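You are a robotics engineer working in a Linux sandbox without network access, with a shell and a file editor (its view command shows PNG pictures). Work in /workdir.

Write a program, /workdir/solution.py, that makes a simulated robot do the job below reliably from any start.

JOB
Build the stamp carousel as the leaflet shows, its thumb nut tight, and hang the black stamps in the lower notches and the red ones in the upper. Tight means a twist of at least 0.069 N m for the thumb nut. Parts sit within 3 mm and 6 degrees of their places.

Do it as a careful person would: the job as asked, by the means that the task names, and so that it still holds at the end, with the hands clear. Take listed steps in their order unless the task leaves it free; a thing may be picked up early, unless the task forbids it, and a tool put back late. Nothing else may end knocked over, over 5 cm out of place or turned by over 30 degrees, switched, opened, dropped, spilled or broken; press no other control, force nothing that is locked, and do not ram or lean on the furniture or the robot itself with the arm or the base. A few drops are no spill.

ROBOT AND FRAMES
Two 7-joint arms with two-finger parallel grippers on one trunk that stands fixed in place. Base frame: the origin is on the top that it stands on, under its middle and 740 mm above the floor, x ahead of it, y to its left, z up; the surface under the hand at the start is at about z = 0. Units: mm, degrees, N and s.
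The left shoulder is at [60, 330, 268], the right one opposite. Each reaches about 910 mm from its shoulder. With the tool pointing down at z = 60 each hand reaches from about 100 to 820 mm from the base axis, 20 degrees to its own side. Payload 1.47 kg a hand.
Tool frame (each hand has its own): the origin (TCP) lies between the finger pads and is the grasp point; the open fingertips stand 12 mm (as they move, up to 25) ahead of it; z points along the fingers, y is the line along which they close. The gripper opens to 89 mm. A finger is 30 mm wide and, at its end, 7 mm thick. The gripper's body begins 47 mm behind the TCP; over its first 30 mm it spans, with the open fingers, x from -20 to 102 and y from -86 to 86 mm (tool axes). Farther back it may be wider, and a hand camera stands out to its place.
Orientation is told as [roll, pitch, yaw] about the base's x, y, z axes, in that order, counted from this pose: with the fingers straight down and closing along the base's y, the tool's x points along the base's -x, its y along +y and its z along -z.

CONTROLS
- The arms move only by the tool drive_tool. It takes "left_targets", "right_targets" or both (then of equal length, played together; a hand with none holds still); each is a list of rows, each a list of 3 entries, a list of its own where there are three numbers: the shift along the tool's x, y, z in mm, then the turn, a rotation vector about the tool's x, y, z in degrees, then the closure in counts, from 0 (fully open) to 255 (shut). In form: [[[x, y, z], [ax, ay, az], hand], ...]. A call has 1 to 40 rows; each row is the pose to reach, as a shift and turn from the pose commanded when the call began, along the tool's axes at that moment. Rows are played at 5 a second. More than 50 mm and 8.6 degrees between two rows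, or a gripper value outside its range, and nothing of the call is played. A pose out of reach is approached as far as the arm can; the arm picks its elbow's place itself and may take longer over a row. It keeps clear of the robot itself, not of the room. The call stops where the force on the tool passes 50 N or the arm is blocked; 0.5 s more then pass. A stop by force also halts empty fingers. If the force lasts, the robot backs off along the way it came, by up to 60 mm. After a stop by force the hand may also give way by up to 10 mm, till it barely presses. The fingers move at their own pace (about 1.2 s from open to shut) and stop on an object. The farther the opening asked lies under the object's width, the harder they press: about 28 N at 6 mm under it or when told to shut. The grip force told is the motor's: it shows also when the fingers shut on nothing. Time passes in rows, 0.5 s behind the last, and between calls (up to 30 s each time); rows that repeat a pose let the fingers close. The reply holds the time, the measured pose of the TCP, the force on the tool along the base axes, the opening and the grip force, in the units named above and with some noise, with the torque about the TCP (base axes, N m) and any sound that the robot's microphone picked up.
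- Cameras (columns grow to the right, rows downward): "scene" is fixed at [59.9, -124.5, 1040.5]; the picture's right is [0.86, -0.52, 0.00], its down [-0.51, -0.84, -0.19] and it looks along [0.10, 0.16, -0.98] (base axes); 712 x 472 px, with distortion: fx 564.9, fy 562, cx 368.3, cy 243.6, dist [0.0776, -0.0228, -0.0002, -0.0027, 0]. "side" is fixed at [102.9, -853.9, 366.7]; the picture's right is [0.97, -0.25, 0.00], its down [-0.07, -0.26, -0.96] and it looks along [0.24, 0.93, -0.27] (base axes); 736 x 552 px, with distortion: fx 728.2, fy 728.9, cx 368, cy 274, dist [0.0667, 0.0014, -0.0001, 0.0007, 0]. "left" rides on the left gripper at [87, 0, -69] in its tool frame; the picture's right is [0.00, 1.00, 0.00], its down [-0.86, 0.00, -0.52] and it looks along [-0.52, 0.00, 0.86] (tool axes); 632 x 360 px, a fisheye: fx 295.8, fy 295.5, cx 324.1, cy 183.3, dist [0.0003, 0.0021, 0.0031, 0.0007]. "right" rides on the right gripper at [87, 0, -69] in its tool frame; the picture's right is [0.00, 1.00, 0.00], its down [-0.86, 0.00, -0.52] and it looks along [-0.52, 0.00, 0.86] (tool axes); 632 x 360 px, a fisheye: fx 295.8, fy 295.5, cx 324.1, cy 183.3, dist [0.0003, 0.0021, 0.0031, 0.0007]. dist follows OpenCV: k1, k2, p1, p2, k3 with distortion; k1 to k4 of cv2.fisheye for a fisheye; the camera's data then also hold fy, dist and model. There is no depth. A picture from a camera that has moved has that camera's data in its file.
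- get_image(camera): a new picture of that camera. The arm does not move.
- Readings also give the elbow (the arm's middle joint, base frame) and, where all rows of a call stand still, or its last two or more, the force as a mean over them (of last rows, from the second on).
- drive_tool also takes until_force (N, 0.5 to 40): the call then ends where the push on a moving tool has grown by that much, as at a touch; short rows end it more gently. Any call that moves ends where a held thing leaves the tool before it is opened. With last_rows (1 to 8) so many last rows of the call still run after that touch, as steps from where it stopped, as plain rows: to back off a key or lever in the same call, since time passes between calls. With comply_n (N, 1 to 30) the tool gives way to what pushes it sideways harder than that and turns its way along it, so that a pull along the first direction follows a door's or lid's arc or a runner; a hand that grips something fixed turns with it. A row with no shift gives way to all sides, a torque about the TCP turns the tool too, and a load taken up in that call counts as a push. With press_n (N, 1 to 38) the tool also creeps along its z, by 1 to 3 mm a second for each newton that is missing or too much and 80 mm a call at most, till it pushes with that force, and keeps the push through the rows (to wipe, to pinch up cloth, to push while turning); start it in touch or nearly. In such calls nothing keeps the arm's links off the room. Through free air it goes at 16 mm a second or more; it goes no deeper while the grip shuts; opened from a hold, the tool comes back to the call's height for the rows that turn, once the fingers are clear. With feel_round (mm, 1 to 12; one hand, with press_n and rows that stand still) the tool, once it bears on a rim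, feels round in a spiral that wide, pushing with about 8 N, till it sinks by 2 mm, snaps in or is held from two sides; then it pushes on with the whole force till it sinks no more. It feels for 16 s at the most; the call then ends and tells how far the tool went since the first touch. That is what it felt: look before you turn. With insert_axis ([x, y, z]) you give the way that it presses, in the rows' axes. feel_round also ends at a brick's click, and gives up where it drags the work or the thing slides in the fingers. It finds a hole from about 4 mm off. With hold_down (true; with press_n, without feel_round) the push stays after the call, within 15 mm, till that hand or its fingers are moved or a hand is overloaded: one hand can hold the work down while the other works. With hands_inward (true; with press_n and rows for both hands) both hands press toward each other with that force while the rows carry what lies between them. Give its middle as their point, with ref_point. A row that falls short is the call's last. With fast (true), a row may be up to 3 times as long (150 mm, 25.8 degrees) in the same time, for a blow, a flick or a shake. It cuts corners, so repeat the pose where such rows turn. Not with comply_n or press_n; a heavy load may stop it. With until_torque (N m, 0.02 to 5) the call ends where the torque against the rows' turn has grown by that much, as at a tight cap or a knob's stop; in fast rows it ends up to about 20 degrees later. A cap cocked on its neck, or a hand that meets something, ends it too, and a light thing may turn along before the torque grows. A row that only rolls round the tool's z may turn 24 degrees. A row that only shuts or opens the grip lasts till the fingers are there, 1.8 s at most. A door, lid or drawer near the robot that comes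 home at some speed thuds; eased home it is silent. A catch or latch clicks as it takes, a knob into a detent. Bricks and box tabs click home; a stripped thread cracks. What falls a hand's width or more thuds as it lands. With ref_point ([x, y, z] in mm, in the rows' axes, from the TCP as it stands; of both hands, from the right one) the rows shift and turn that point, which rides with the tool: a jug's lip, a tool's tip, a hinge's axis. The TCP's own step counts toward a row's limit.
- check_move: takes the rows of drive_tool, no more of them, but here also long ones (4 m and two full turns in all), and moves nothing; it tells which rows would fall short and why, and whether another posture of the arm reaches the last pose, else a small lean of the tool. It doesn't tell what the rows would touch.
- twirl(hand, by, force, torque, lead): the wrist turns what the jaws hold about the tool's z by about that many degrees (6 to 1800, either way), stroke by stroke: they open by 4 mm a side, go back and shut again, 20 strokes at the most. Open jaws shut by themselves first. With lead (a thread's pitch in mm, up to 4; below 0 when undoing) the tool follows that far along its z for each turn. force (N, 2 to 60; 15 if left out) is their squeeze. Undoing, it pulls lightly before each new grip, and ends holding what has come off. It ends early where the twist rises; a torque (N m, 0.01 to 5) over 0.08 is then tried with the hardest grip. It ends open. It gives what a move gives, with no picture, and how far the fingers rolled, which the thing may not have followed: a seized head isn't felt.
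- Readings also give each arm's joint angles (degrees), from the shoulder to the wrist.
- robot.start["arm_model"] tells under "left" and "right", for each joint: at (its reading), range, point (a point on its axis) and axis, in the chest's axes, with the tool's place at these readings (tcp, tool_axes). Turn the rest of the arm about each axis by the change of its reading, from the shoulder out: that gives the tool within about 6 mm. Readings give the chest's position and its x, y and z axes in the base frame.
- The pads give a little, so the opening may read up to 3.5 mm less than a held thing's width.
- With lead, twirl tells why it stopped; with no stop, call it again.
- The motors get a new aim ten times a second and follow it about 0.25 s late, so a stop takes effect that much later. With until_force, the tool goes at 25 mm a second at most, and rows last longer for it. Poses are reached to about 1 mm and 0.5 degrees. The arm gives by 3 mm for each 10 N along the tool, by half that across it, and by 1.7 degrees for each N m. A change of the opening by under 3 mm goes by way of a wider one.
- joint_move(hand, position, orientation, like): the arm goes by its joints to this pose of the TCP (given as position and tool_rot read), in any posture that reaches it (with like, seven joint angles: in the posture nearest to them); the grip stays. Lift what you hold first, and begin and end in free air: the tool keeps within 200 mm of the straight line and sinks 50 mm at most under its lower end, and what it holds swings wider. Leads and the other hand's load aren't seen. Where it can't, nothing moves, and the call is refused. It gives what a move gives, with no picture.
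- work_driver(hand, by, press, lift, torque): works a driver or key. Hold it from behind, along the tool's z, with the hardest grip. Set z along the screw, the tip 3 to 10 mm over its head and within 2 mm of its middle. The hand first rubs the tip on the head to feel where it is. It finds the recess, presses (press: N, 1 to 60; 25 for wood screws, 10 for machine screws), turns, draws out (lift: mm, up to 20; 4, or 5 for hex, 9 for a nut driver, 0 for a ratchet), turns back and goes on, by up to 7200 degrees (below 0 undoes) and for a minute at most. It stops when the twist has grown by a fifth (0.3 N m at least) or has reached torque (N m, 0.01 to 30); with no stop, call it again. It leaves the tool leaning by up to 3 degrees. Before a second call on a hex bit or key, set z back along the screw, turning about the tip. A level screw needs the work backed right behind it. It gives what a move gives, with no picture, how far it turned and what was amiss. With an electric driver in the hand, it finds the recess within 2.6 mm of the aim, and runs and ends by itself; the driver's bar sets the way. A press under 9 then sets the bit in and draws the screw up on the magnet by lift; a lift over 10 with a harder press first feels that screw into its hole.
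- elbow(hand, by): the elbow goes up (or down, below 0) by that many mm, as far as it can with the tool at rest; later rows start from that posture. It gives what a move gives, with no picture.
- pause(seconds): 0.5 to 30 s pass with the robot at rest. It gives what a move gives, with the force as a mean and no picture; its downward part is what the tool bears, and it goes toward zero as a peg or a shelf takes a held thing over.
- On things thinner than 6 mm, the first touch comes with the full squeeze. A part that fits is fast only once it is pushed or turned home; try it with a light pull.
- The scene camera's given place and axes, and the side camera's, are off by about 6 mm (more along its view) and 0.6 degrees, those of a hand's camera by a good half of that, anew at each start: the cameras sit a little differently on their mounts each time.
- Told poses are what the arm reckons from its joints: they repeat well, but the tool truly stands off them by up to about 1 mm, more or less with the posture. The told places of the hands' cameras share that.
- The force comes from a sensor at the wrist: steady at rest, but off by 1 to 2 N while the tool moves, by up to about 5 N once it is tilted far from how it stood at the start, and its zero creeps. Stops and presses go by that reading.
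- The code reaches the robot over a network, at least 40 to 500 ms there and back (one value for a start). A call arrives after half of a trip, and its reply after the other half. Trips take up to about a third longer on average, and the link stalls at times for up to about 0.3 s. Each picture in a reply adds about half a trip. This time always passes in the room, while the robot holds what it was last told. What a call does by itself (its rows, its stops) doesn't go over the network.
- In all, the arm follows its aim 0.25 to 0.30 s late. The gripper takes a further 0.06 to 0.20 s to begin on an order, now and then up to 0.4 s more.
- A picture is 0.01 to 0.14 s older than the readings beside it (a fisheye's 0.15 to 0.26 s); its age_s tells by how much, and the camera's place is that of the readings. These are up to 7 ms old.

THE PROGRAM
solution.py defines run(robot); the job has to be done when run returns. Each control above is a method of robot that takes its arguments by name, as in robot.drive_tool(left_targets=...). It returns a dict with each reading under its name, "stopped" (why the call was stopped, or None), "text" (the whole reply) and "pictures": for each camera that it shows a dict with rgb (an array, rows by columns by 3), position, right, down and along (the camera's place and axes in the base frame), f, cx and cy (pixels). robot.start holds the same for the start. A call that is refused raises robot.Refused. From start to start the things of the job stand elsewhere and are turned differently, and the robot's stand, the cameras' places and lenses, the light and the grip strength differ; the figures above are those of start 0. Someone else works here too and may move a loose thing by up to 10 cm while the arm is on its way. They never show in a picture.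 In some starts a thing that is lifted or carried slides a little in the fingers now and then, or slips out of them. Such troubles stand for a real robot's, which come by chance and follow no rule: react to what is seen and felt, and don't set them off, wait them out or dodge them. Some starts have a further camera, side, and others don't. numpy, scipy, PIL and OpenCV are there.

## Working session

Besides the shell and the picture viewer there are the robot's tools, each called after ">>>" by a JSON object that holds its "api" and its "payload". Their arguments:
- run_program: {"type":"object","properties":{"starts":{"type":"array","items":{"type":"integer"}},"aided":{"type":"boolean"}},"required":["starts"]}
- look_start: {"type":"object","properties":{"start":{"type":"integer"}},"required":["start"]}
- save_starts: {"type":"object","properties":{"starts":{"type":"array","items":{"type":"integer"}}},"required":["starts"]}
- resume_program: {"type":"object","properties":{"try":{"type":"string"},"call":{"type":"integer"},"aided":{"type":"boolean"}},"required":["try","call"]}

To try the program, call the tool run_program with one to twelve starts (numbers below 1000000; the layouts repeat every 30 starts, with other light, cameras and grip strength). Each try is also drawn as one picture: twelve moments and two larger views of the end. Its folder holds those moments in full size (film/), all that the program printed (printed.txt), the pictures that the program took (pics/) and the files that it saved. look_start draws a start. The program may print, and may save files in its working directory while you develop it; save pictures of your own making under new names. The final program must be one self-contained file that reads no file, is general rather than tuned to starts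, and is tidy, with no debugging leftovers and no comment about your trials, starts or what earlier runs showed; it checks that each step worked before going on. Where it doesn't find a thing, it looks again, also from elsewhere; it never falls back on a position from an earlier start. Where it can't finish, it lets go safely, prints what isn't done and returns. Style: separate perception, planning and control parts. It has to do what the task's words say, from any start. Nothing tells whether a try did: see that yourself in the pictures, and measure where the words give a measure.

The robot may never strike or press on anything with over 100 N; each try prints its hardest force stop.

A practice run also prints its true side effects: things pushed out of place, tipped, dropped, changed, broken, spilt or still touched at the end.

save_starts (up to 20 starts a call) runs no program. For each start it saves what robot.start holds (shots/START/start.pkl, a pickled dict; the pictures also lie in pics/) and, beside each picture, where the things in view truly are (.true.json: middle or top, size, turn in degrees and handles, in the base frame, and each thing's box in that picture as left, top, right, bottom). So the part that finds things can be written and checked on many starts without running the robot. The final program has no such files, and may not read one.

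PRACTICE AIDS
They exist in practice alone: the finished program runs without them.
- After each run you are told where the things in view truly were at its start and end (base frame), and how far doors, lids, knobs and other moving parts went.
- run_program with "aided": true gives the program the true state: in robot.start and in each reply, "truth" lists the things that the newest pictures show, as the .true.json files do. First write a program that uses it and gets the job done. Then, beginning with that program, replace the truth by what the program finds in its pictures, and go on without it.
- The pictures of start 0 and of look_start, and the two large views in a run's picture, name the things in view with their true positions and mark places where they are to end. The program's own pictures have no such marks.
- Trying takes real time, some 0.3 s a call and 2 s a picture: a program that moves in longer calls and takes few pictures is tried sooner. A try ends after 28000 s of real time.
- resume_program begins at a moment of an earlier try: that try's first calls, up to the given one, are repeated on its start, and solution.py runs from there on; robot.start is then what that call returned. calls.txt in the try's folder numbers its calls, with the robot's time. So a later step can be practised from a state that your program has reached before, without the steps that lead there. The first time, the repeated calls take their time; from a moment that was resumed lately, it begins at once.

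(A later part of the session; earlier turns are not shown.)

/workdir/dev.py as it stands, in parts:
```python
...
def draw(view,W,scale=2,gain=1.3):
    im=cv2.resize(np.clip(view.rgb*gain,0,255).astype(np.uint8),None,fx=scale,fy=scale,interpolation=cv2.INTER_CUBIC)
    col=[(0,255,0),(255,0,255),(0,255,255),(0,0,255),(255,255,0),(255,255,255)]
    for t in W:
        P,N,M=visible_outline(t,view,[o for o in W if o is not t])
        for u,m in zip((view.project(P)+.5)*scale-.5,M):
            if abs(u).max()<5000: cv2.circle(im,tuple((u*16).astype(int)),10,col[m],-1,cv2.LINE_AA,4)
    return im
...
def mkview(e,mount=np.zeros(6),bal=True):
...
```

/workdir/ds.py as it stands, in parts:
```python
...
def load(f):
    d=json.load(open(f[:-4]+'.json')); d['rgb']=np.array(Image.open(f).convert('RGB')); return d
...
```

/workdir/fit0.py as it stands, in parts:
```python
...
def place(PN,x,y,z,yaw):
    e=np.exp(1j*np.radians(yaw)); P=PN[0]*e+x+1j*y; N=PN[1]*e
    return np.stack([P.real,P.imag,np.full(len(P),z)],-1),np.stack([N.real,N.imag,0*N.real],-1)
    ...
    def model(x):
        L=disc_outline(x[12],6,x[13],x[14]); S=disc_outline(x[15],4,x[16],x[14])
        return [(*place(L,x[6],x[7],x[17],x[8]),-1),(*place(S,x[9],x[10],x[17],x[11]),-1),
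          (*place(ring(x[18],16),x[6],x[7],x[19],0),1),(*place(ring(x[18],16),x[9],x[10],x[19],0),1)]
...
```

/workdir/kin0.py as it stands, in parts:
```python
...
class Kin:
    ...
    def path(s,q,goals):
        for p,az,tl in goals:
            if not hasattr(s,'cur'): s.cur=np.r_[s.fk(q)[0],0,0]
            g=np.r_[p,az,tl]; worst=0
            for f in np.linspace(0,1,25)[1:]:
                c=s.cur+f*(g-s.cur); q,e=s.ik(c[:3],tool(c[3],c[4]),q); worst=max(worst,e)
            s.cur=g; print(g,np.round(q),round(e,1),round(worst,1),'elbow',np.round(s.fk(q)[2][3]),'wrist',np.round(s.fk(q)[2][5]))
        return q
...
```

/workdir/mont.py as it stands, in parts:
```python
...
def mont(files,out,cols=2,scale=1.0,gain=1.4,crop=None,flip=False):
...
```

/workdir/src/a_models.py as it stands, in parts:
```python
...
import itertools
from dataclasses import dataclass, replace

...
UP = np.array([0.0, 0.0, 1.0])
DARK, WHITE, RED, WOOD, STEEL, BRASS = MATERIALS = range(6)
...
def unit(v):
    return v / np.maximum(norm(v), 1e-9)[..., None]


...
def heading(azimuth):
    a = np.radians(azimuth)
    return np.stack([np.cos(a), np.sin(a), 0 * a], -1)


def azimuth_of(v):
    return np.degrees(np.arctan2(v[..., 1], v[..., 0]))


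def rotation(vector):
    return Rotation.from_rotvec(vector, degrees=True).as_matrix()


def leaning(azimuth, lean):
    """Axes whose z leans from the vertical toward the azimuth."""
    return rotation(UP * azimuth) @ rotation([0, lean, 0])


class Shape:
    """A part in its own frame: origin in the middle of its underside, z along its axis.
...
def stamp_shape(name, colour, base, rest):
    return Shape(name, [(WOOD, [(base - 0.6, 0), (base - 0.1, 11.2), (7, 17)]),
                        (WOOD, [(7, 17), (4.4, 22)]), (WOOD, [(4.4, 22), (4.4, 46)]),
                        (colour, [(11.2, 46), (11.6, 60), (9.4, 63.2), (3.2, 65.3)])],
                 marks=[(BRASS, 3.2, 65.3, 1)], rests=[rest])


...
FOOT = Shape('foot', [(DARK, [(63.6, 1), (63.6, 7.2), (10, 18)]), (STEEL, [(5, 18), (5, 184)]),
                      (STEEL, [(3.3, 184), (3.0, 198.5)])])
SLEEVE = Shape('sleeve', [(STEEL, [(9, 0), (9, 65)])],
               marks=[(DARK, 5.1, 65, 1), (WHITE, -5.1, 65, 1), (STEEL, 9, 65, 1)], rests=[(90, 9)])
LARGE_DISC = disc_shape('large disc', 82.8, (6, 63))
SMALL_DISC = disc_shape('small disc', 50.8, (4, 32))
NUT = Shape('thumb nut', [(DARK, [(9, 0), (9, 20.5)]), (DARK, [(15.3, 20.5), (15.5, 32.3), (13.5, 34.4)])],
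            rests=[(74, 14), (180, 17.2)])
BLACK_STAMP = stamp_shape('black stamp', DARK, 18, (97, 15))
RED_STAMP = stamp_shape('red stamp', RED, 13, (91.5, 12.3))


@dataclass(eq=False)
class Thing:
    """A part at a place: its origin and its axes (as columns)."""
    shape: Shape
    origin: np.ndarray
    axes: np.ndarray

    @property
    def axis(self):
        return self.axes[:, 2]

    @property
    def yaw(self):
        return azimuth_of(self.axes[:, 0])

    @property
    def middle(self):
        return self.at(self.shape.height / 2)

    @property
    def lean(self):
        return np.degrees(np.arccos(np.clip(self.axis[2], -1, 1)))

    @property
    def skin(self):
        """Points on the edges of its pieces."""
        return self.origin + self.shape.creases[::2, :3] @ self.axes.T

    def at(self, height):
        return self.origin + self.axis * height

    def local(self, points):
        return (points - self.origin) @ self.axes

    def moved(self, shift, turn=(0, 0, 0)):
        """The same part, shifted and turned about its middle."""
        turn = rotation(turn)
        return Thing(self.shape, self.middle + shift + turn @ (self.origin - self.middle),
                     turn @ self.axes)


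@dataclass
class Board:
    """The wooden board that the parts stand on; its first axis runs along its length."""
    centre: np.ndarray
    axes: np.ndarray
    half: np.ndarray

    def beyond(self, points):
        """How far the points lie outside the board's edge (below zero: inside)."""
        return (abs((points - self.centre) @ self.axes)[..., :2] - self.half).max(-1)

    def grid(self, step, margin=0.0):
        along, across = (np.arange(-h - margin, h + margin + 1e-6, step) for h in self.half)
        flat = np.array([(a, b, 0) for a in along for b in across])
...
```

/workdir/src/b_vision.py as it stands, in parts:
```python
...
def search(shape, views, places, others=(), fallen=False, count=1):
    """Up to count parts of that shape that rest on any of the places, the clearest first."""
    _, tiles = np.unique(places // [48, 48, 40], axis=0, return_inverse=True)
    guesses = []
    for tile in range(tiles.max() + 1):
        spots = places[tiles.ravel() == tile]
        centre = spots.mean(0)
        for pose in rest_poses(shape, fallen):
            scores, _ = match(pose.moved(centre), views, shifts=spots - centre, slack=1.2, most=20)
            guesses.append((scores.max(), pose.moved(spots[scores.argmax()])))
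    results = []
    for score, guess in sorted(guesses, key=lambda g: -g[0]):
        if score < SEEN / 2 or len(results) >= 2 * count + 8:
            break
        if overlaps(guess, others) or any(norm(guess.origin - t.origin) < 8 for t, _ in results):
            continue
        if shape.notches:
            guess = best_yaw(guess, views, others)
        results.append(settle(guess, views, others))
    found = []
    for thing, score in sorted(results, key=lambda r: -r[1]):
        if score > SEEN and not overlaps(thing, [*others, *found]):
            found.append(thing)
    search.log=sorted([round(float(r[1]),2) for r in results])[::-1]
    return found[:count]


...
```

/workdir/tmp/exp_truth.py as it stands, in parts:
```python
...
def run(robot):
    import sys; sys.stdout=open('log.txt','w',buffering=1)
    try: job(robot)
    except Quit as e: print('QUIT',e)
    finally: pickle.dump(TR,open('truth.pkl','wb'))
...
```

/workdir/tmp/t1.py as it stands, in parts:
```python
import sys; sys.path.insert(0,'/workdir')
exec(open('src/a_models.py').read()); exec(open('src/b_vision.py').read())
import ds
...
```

View /workdir/start0/pics/000_side.png

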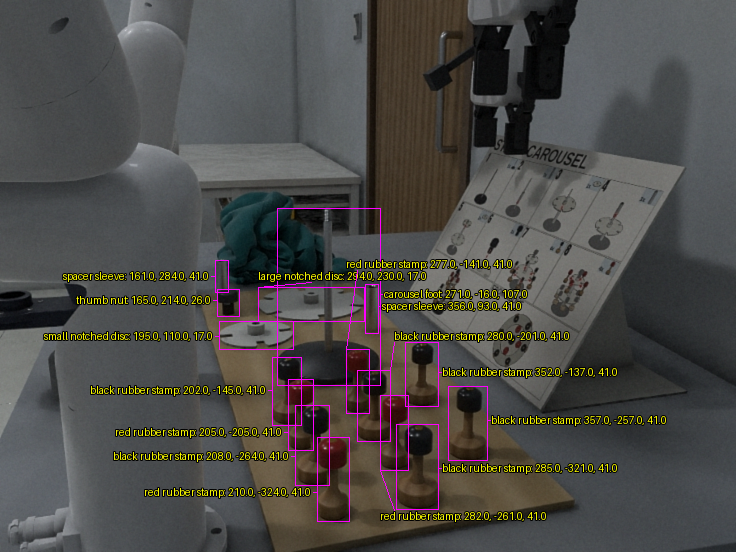

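```bash
cd /workdir && grep -n -B14 -A10 "bottom at 214" runs/022_start22/log.txt | cut -c1-200; for s in 6 8 10 13; do echo == $s; grep -A30 "INHAND seated nut" runs/022_start$s/log.txt | cut -c1-90 | awk 'NR<=2||NR%4==3' | head -7; grep "screw" runs/022_start$s/log.txt | tail -2 | cut -c1-100; grep "^\[('" runs/022_start$s/log.txt | cut -c1-330; done
```

```text
63-l 108.7 277,-25,290 260,0 e 0.2,0.5,0.1 a 0.0,0.0,0.1 F 0.2,0.5,-0.1 T -0.08,0.03,0.01 g 60.3 0.0 q 16,-16,37,119,10,74,130 
64-l 112.3 189,292,320 150,10 e -0.6,0.4,-0.4 a -0.1,0.3,-0.1 F 0.4,0.4,0.5 T -0.08,0.04,0.02 g 60.3 0.1 q 20,-60,0,144,-2,107,-11 
65-l 113.8 181,297,183 150,10 e -0.2,0.4,-0.5 a -0.1,0.2,0.0 F 0.0,0.2,-0.2 T -0.03,0.00,0.02 g 45.2 0.1 q 19,-70,-0,169,-2,91,-11 
66-l 115.3 195,286,133 150,40 e 0.1,-0.2,-0.1 a 0.2,0.2,0.1 F 0.3,0.4,0.0 T -0.06,0.02,0.06 g 45.2 0.1 q 19,-20,5,156,-2,84,-5 
67-l 118.7 195,286,63 150,40 e -0.2,0.3,-0.2 a 0.1,0.0,0.2 F 0.2,0.2,0.3 T -0.04,-0.01,0.04 g 45.2 0.0 q 19,-8,5,160,-4,68,-4 
68-l 121.0 195,286,63 150,40 e -0.3,0.3,-0.1 a 0.1,0.0,0.1 F 0.2,0.4,0.4 T -0.07,0.00,0.06 g 16.8 20.4 q 19,-8,5,160,-4,68,-4 
69-   INHAND closed sleeve [ 7.3  0.1 22.4] 0 112 16.8
70-l 122.4 195,286,103 150,40 e -0.4,-0.3,-0.2 a 0.1,0.0,0.2 F 0.5,0.1,-0.4 T -0.01,0.05,0.04 g 16.8 20.2 q 19,-16,5,158,-3,78,-5 
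71-   INHAND lifted sleeve [ 7.7 -0.5 23.2] 0 112 16.8
72-l 126.9 281,-6,277 260,40 e -0.1,0.7,0.5 a 0.2,0.0,0.1 F -1.8,2.3,1.0 T 0.16,0.08,0.00 g 16.5 25.4 q 8,-35,28,145,61,64,86 
73-   INHAND hover sleeve [18.9  0.3 38.2] 1 113 16.5
74-l 127.8 281,-6,277 260,40 e -0.4,0.6,0.3 a 0.2,0.0,0.0 F -1.3,2.6,0.7 T 0.10,0.14,-0.04 g 16.5 25.2 q 8,-35,28,145,61,64,86 
75-l 129.1 281,-6,160 260,40 e -0.6,0.8,109.0 a 0.2,0.0,-0.1 F -1.4,2.7,0.4 T 0.10,0.15,-0.04 g 16.8 25.6 q 8,-34,28,146,61,62,85 STOP
76-   >> []
77:   bottom at 214.0 seat 109 stopped in row 2 (left hand): the force on the tool changed by as much as was asked; the commanded pose now lies on the row's line, as far along as the tool got
78-l 146.3 280,-5,269 260,40 e 0.4,1.7,-1.5 a -0.1,-0.1,-0.4 F -1.6,3.1,2.6 T 0.14,0.19,-0.06 g 16.8 25.3 q 9,-34,28,146,61,62,84 
79-   >> ['the left tool went since the first touch: [-0.3, 1.8, -1.4]']
80-l 147.5 280,-3,160 260,40 e 0.1,0.4,107.3 a 0.0,0.2,-0.1 F -1.7,2.1,0.6 T 0.11,0.10,-0.03 g 16.8 25.1 q 8,-34,28,146,61,62,84 STOP
81-   >> []
82-   bottom at 212.3 seat 109 stopped in row 1 (left hand): the force on the tool changed by as much as was asked; the commanded pose now lies on the row's line, as far along as the tool got
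83-l 164.7 280,-3,267 260,40 e 0.9,-2.2,0.1 a -0.1,-0.3,1.9 F -2.6,3.1,4.8 T 0.15,0.14,-0.02 g 16.8 25.6 q 9,-35,28,147,62,60,86 
84-   >> ['the left tool went since the first touch: [1.3, -1.2, 0.0]']
85-l 165.8 281,-5,160 260,40 e 0.1,0.7,107.3 a -0.0,-0.0,1.1 F -1.6,2.5,0.9 T 0.10,0.10,-0.03 g 16.8 25.1 q 9,-34,28,147,62,61,85 STOP
86-   >> []
87-   bottom at 212.3 seat 109 stopped in row 1 (left hand): the force on the tool changed by as much as was asked; the commanded pose now lies on the row's line, as far along as the tool got
== 6
   INHAND seated nut [ 0.2  0.3 27.1] 1 125 31.6
   screw 202.5 -10.0 [296.8 -15.5 251.4] [0.2, -0.2, -0.6] [0.04, 0.03, -0.02] 31.6 [  62.
   screw 205.5 -250.0 [297.1 -15.5 250.6] [-0.2, -0.5, -0.3] [0.01, -0.04, -0.01] 31.6 [ 3
   screw 215.6 -250.0 [297.3 -15.6 249.5] [-0.5, -2.3, -0.1] [0.06, -0.01, -0.03] 30.5 [ 3
   screw 224.6 -250.0 [297.  -15.3 249.2] [0.2, -3.1, 0.6] [0.02, -0.01, -0.01] 30.8 [ 34.
   screw 233.5 -250.0 [296.8 -15.5 247.9] [0.3, -0.6, 0.0] [0.05, 0.05, -0.02] 30.8 [ 32. 
   screw 242.2 -250.0 [296.8 -15.5 247.2] [0.0, -0.2, 0.2] [0.07, 0.02, -0.01] 30.5 [ 33. 
   screw 310.1 -219.0 [296.8 -15.3 242.5] [0.4, 0.2, 0.1] [0.0, 0.06, 0.24] 30.5 [ 37. -16.  15. 130
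   screw 311.6 -219.0 [296.8 -15.3 242.5] [0.4, -0.1, 0.0] [-0.01, 0.08, 0.14] 30.5 [ 37. -16.  15. 
[('carou', [297.0, -15.0, 107.0], -91.0), ('space', [296.0, -15.0, 58.0], -99.0), ('large', [297.0, -16.0, 100.0], -92.0), ('space', [297.0, -15.0, 141.0], 10.0), ('small', [297.0, -15.0, 183.0], -91.0), ('thumb', [297.0, -15.0, 209.0], 26.0)]
== 8
   INHAND seated nut [ 1.4  1.2 28.6] 0 127 31.7
   screw 215.7 -10.0 [285.1 -16.3 252.5] [-0.6, -0.6, 2.4] [0.0, -0.03, -0.01] 31.7 [  67.
   screw 219.2 -250.0 [284.5 -16.9 250.3] [-0.3, -0.7, -0.3] [0.11, -0.04, 0.01] 31.7 [ 35
   screw 229.1 -250.0 [284.8 -17.6 249.8] [0.3, -2.5, -0.1] [0.06, -0.06, -0.02] 30.5 [ 34
   screw 239.1 -250.0 [285.  -17.8 248.9] [-0.5, -1.9, 0.1] [0.1, -0.1, -0.02] 30.5 [ 34. 
   screw 249.5 -250.0 [284.8 -17.4 247.8] [-1.5, -1.1, 0.1] [0.05, 0.0, -0.03] 30.7 [ 34. 
   screw 259.3 -250.0 [284.7 -17.2 247.5] [-0.6, -0.8, 0.1] [0.09, 0.01, -0.01] 30.5 [ 34.
   screw 336.4 -221.0 [285.  -17.  242.9] [-0.1, -0.4, -0.2] [0.11, -0.06, 0.34] 30.5 [ 39. -17.  14
   screw 337.9 -221.0 [285.  -17.  242.9] [-0.2, -0.1, 0.2] [0.07, -0.01, 0.15] 30.5 [ 39. -17.  14.
[('carou', [285.0, -16.0, 107.0], -89.0), ('space', [284.0, -16.0, 58.0], -98.0), ('large', [285.0, -16.0, 100.0], -89.0), ('space', [285.0, -16.0, 141.0], 20.0), ('small', [285.0, -16.0, 183.0], -89.0), ('thumb', [285.0, -16.0, 209.0], 26.0)]
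== 10
   INHAND seated nut [-1.  -0.1 27.6] 2 127 31.7
   screw 223.3 -10.0 [290.2 -17.8 251.9] [0.1, -0.2, 0.3] [0.02, 0.01, 0.0] 31.7 [  66.  -
   screw 226.8 -250.0 [289.8 -17.7 250.5] [0.2, -0.4, -0.3] [0.07, 0.02, 0.0] 31.7 [ 34. -
   screw 237.3 -250.0 [289.6 -17.6 250. ] [-1.4, 1.9, 0.3] [-0.03, -0.07, -0.01] 30.5 [ 34
   screw 248.5 -250.0 [289.6 -18.  248.9] [-0.4, 1.1, -0.1] [0.08, -0.01, 0.01] 30.5 [ 34.
   screw 259.6 -250.0 [289.7 -17.5 248.3] [-1.7, 1.2, 0.4] [0.01, 0.07, 0.02] 30.7 [ 34. -
   screw 270.5 -250.0 [289.6 -18.  247.7] [-0.9, 2.1, 0.2] [0.07, -0.08, 0.02] 30.5 [ 36. 
   screw 348.5 -212.2 [289.4 -18.  242.6] [0.2, -0.2, 0.4] [0.01, 0.03, 0.08] 30.5 [ 40. -17.  13. 1
   screw 349.4 -217.2 [289.4 -18.  242.6] [0.1, 0.0, 0.3] [0.02, 0.02, 0.26] 30.5 [ 39. -17.  13. 13
[('carou', [290.0, -18.0, 107.0], -89.0), ('space', [290.0, -18.0, 58.0], -98.0), ('large', [291.0, -18.0, 100.0], -90.0), ('space', [290.0, -18.0, 141.0], 20.0), ('small', [291.0, -18.0, 183.0], -89.0), ('thumb', [290.0, -18.0, 209.0], 32.0)]
== 13
   INHAND seated nut [-0.8  0.6 28.7] 1 126 31.3
   screw 209.9 -10.0 [280.1 -21.4 251.6] [-0.3, -0.1, 0.1] [-0.01, 0.0, 0.0] 31.3 [  69.  
   screw 213.1 -250.0 [280.3 -21.7 250.6] [0.2, 0.3, -0.3] [-0.05, 0.03, 0.0] 31.3 [ 34. -
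   screw 223.7 -250.0 [280.2 -21.1 249.6] [-1.9, 1.0, 0.0] [0.01, 0.06, -0.01] 30.5 [ 36. 
   screw 233.8 -250.0 [280.  -21.1 249.2] [-0.8, 1.0, 0.1] [0.04, 0.05, 0.0] 30.5 [ 34. -1
   screw 243.8 -250.0 [279.9 -21.1 248.1] [-1.1, 1.3, 0.0] [0.04, -0.01, -0.02] 30.5 [ 36.
   screw 254.8 -250.0 [279.7 -21.1 247.2] [-0.1, 0.3, 0.3] [-0.05, -0.04, 0.02] 30.5 [ 35.
   screw 302.3 -460.5 [279.9 -21.9 245.3] [-0.3, 0.2, -0.1] [-0.01, -0.02, 0.0] 30.5 [ 55. -18.  -0.
   screw 303.2 -465.5 [279.9 -21.8 245.3] [0.0, -0.1, -0.1] [0.03, 0.03, 0.02] 30.5 [ 54. -18.   0. 
[('carou', [281.0, -21.0, 107.0], -89.0), ('space', [281.0, -20.0, 59.0], -99.0), ('large', [281.0, -21.0, 100.0], -89.0), ('space', [281.0, -20.0, 142.0], 21.0), ('small', [280.0, -21.0, 183.0], -89.0), ('thumb', [281.0, -21.0, 212.0], 140.0)]
```

```bash
cd /workdir && cat > tmp/t20.py <<'E'
import sys; sys.path.insert(0,"."); from dev import *
MT=pickle.load(open('tmp/mounts_true.pkl','rb'))
f='runs/022_start5'; r=ds.run(f)
M=Thing(Shape('m',[(DARK,[(95,0),(95,100)]),(WHITE,[(45,100),(45,600)])]),np.zeros(3),np.eye(3))
ims=[]
for i in (2,6,13,15):
    e=r[i]; v=mkview(e,MT[f,e['cam']]); ims.append(draw(v,[M],1.3))
mont(ims,'tmp/m.png',cols=2,gain=1)
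E
python3 tmp/t20.py
```

```text
(no output)
```

View /workdir/tmp/m.png

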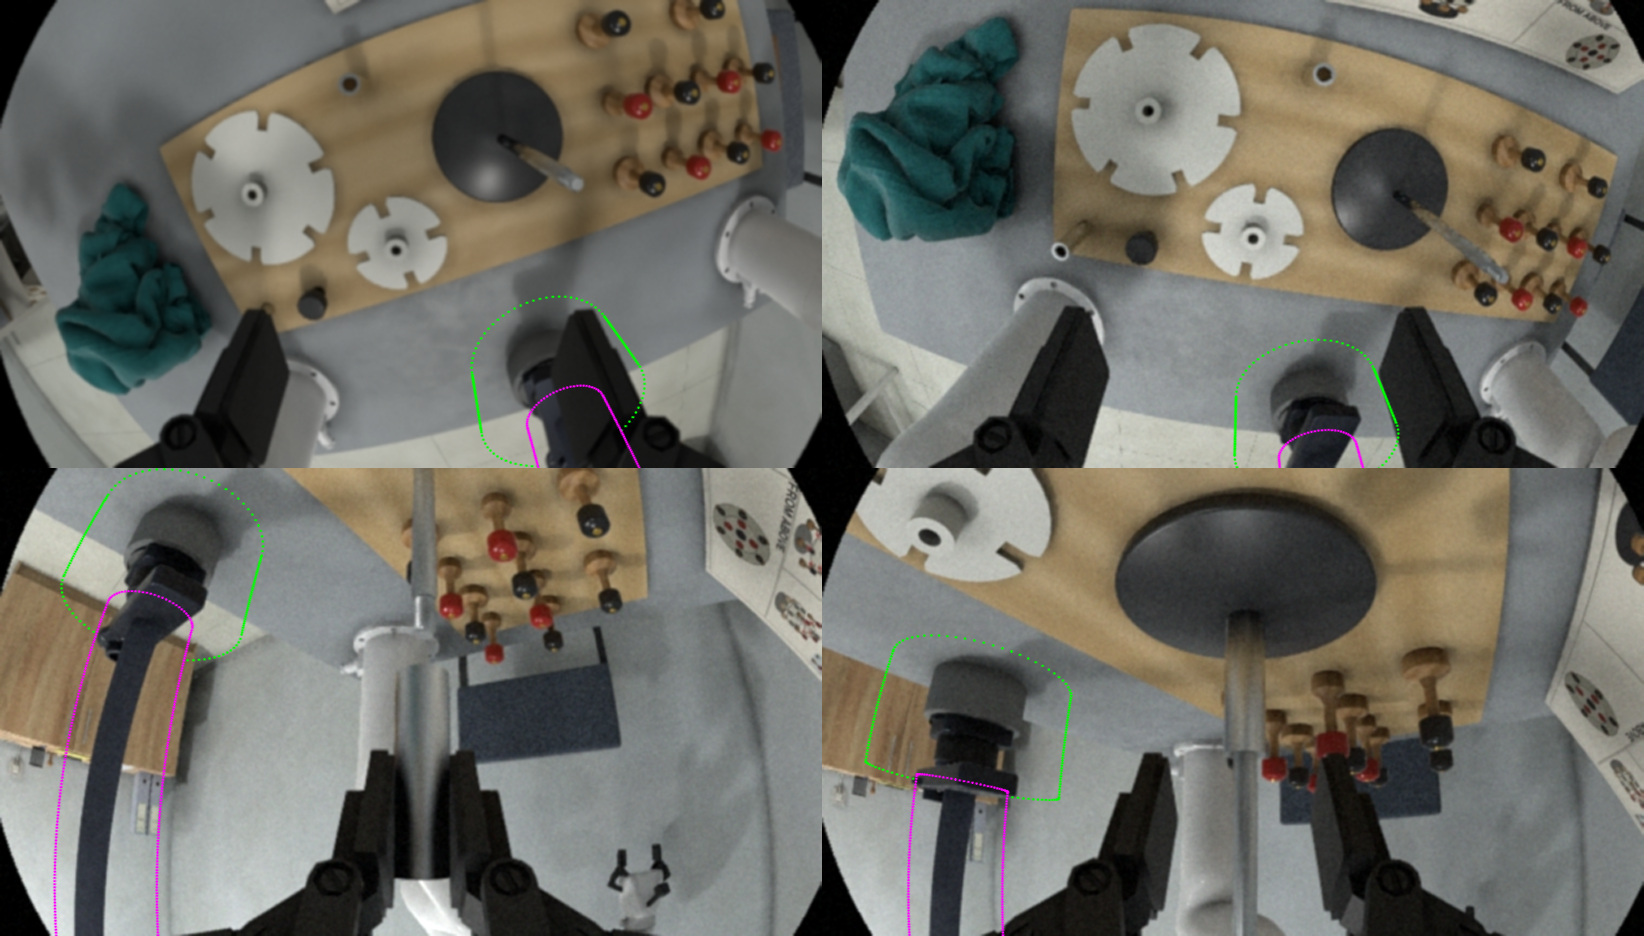

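```bash
cd /workdir
python3 - <<'E'
import re
s=open('src/a_models.py').read()
s=s.replace("from dataclasses import dataclass, replace","from dataclasses import dataclass, field")
s=s.replace("""RED_STAMP = stamp_shape('red stamp', RED, 13, (91.5, 12.3))
""","""RED_STAMP = stamp_shape('red stamp', RED, 13, (91.5, 12.3))
PEG = Shape('peg', [(WOOD, [(5, 0), (5, 13)])])
TRUNK = Shape('trunk', [(DARK, [(80, 0), (80, 120)]), (DARK, [(35, 120), (35, 900)])])

# The leaflet: what goes on the foot's post, in order, and which stamps hang in which disc.
STACK = [SLEEVE, LARGE_DISC, SLEEVE, SMALL_DISC, NUT]
STAMPS_OF = {LARGE_DISC: BLACK_STAMP, SMALL_DISC: RED_STAMP}
PARTS = {FOOT: 1, LARGE_DISC: 1, SMALL_DISC: 1, RED_STAMP: 4, BLACK_STAMP: 6, NUT: 1, SLEEVE: 2}
FOOT_SEAT, PLATE_TOP, KNOB_BOTTOM, NECK_RADIUS, THREAD_PITCH = 18.0, 4.0, 46.0, 4.8, 1.25
""")
s=s.replace("""                     turn @ self.axes)


@dataclass
class Board:""","""                     turn @ self.axes)

    def within(self, origin, axes):
        \"\"\"The same part, told in another frame.\"\"\"
        return Thing(self.shape, (self.origin - origin) @ axes, axes.T @ self.axes)

    def carried(self, origin, axes):
        \"\"\"Where the part is when the frame that it is told in has this place.\"\"\"
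        return Thing(self.shape, origin + axes @ self.origin, axes @ self.axes)

    def become(self, other):
        self.origin, self.axes = other.origin, other.axes


@dataclass
class Board:""")
s+='''

@dataclass
class World:
    """What is known of the table. A notch is a disc's shape and a number."""
    board: Board
    loose: list = field(default_factory=list)
    tower: list = field(default_factory=list)
    hung: dict = field(default_factory=dict)
    pegs: list = field(default_factory=list)

    @property
    def post(self):
        return self.tower[0].origin

    @property
    def carousel(self):
        return [*self.tower, *self.hung.values()]

    @property
    def discs(self):
        return {thing.shape: thing for thing in self.tower if thing.shape.notches}

    @property
    def notches(self):
        return [(shape, k) for shape in self.discs for k in range(shape.notches[0])]

    def things(self, *but):
        return [thing for thing in (*self.carousel, *self.loose) if thing not in but]

    def missing(self, shape):
        return PARTS[shape] - sum(thing.shape is shape for thing in self.things())

    def next_seat(self, yaw=0.0):
        """The next part of the stack, as it will sit on the post."""
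        level = FOOT_SEAT + sum(thing.shape.height for thing in self.tower[1:])
        return Thing(STACK[len(self.tower) - 1], self.post + UP * level, leaning(yaw, 0))

    def seat_in(self, notch):
        """A stamp as it hangs in the notch; its yaw points out of the notch."""
        disc, (count, inner) = self.discs[notch[0]], notch[0].notches
        out = disc.yaw + 360 * notch[1] / count
        origin = disc.at(PLATE_TOP - KNOB_BOTTOM) + heading(out) * (inner + NECK_RADIUS)
        return Thing(STAMPS_OF[disc.shape], origin, leaning(out, 0))


def tool_axes(pose):
    """A pose is x, y, z, azimuth, tilt: the fingers lean by tilt toward the azimuth and close level."""
    ahead, tilt = heading(pose[..., 3]), np.radians(pose[..., 4:])
    y, z = np.cross(UP, ahead), ahead * np.sin(tilt) - UP * np.cos(tilt)
    return np.stack([np.cross(y, z), y, z], -1)


def fingertip(gap):
    return np.interp(gap, [30, 45, 65, 89], [25, 23, 19, 12])


def finger_hulls(gap):
    """Corners, in the tool's frame, of the convex bodies that hide part of the hand camera's view."""
    pad = [(x, y, z) for x in (-15, 15) for y, z in ((-0.5, 1.5), (9, 1.5), (-0.5, -60), (19, -40))]
    link = [(x, y, z) for x in (-15, 18) for y, z in ((3, -45), (19, -45), (0, -80), (55, -80))]
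    return [(np.array(hull) + [0, gap / 2, fingertip(gap)]) * [1, side, 1]
            for hull in (pad, link) for side in (-1, 1)]


def hand_balls(gap):
    """Balls (x, y, z, radius in the tool's frame) that cover the hand with a little to spare."""
    finger = np.array([(-9, 3.5, -6, 6), (0, 3.5, -6, 6), (9, 3.5, -6, 6), (-8, 5, -18, 8), (8, 5, -18, 8),
                       (-6, 8, -32, 11), (6, 8, -32, 11), (0, 14, -50, 19)]) + [0, gap / 2, fingertip(gap), 0]
    half = np.vstack([finger, [(0, 42 + gap / 4, -66, 24), (0, 25, -68, 25), (0, 10, -105, 45), (-42, 8, -94, 24)]])
    middle = [(0, 0, -68, 25), (87, 0, -69, 22), (70, 0, -88, 18), (52, 0, -106, 18),
              (0, 0, -140, 45), (0, 0, -190, 60), (0, 0, -250, 60)]
    return np.vstack([half, half * [1, -1, 1, 1], middle])


class Chain:
    """An arm's joints, from the robot's own description."""

    def __init__(self, model, chest, sign):
        self.sign, self.readings, self.limits = sign, np.array(model['at']), np.array(model['range'])
        self.points, self.axes = np.array(model['point']) + chest, unit(np.array(model['axis']))
        self.tcp, self.tool = np.array(model['tcp']) + chest, np.array(model['tool_axes']).T

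    def azimuth(self, joints):
        """The tool's azimuth, roughly, counting whole turns."""
        return self.sign * (180 - joints[0] + joints[6])

    def forward(self, joints):
        turn, shift, points, axes = np.eye(3), np.zeros(3), [], []
        for point, axis, step in zip(self.points, self.axes, rotation(self.axes * (joints - self.readings)[:, None])):
            points.append(turn @ point + shift)
            axes.append(turn @ axis)
            turn, shift = turn @ step, shift + turn @ (point - step @ point)
        return turn @ self.tcp + shift, turn @ self.tool, np.array(points), np.array(axes)

    def posture(self, pose):
        """Joint angles for the pose with the elbow upright."""
        axes, free = tool_axes(pose), [0, 1, 3, 4, 5, 6]
        first = -self.sign * azimuth_of(pose[:3] - 200 * axes[:, 2] - self.points[0])
        joints = np.array([first, 0, 0, 110, 0, 70, self.sign * pose[3] - 180 + first])
        for _ in range(40):
            tcp, tool, points, spins = self.forward(joints)
            error = np.r_[(pose[:3] - tcp) / 200, Rotation.from_matrix(axes @ tool.T).as_rotvec()]
            slope = np.vstack([np.cross(spins, tcp - points).T / 200, spins.T])[:, free]
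            step = slope.T @ np.linalg.solve(slope @ slope.T + 1e-3 * np.eye(6), error)
            joints[free] += np.degrees(step).clip(-12, 12)
        return joints.clip(*self.limits.T)
'''
open('src/a_models.py','w').write(s)
s=open('src/b_vision.py').read()
s=s.replace("    search.log=sorted([round(float(r[1]),2) for r in results])[::-1]\n","")
open('src/b_vision.py','w').write(s)
E
python3 - <<'E'
import pickle
S=pickle.load(open('/workdir/shots/3/start.pkl','rb'))
print([k for k in S]); print(S['chest position'],S['chest axes']); print({k:(v if k!='rgb' else v.shape) for k,v in S['pictures']['left'].items()})
print(S['left_position'],S['left_tool_rot'])
E
```

```text
['stopped', 'text', 'time_s', 'left_position', 'left_tool_rot', 'left_contact_force', 'left_torque', 'left_finger_gap', 'left_grip_force', 'left_joint angles', 'left_elbow', 'right_position', 'right_tool_rot', 'right_contact_force', 'right_torque', 'right_finger_gap', 'right_grip_force', 'right_joint angles', 'right_elbow', 'chest position', 'chest axes', 'pictures', 'arm_model']
[-0.0, -0.0, 267.8] [[1.0, 0.0004, 0.0], [-0.0004, 1.0, 0.0], [0.0, 0.0, 1.0]]
{'position': array([441.5,  84.5, 433.2]), 'right': array([-2.1e-03,  1.0e+00,  4.0e-04]), 'down': array([0.855 , 0.0016, 0.5186]), 'along': array([ 0.5185,  0.0014, -0.8551]), 'f': 295.8, 'cx': 324.1, 'cy': 183.3, 'fy': 295.5, 'dist': array([0.0003, 0.0021, 0.0031, 0.0007]), 'model': 'fisheye', 'age_s': 0.176, 'rgb': (360, 632, 3)}
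[527.6, 83.0, 363.4] [0.0, 0.0, 0.1]
```

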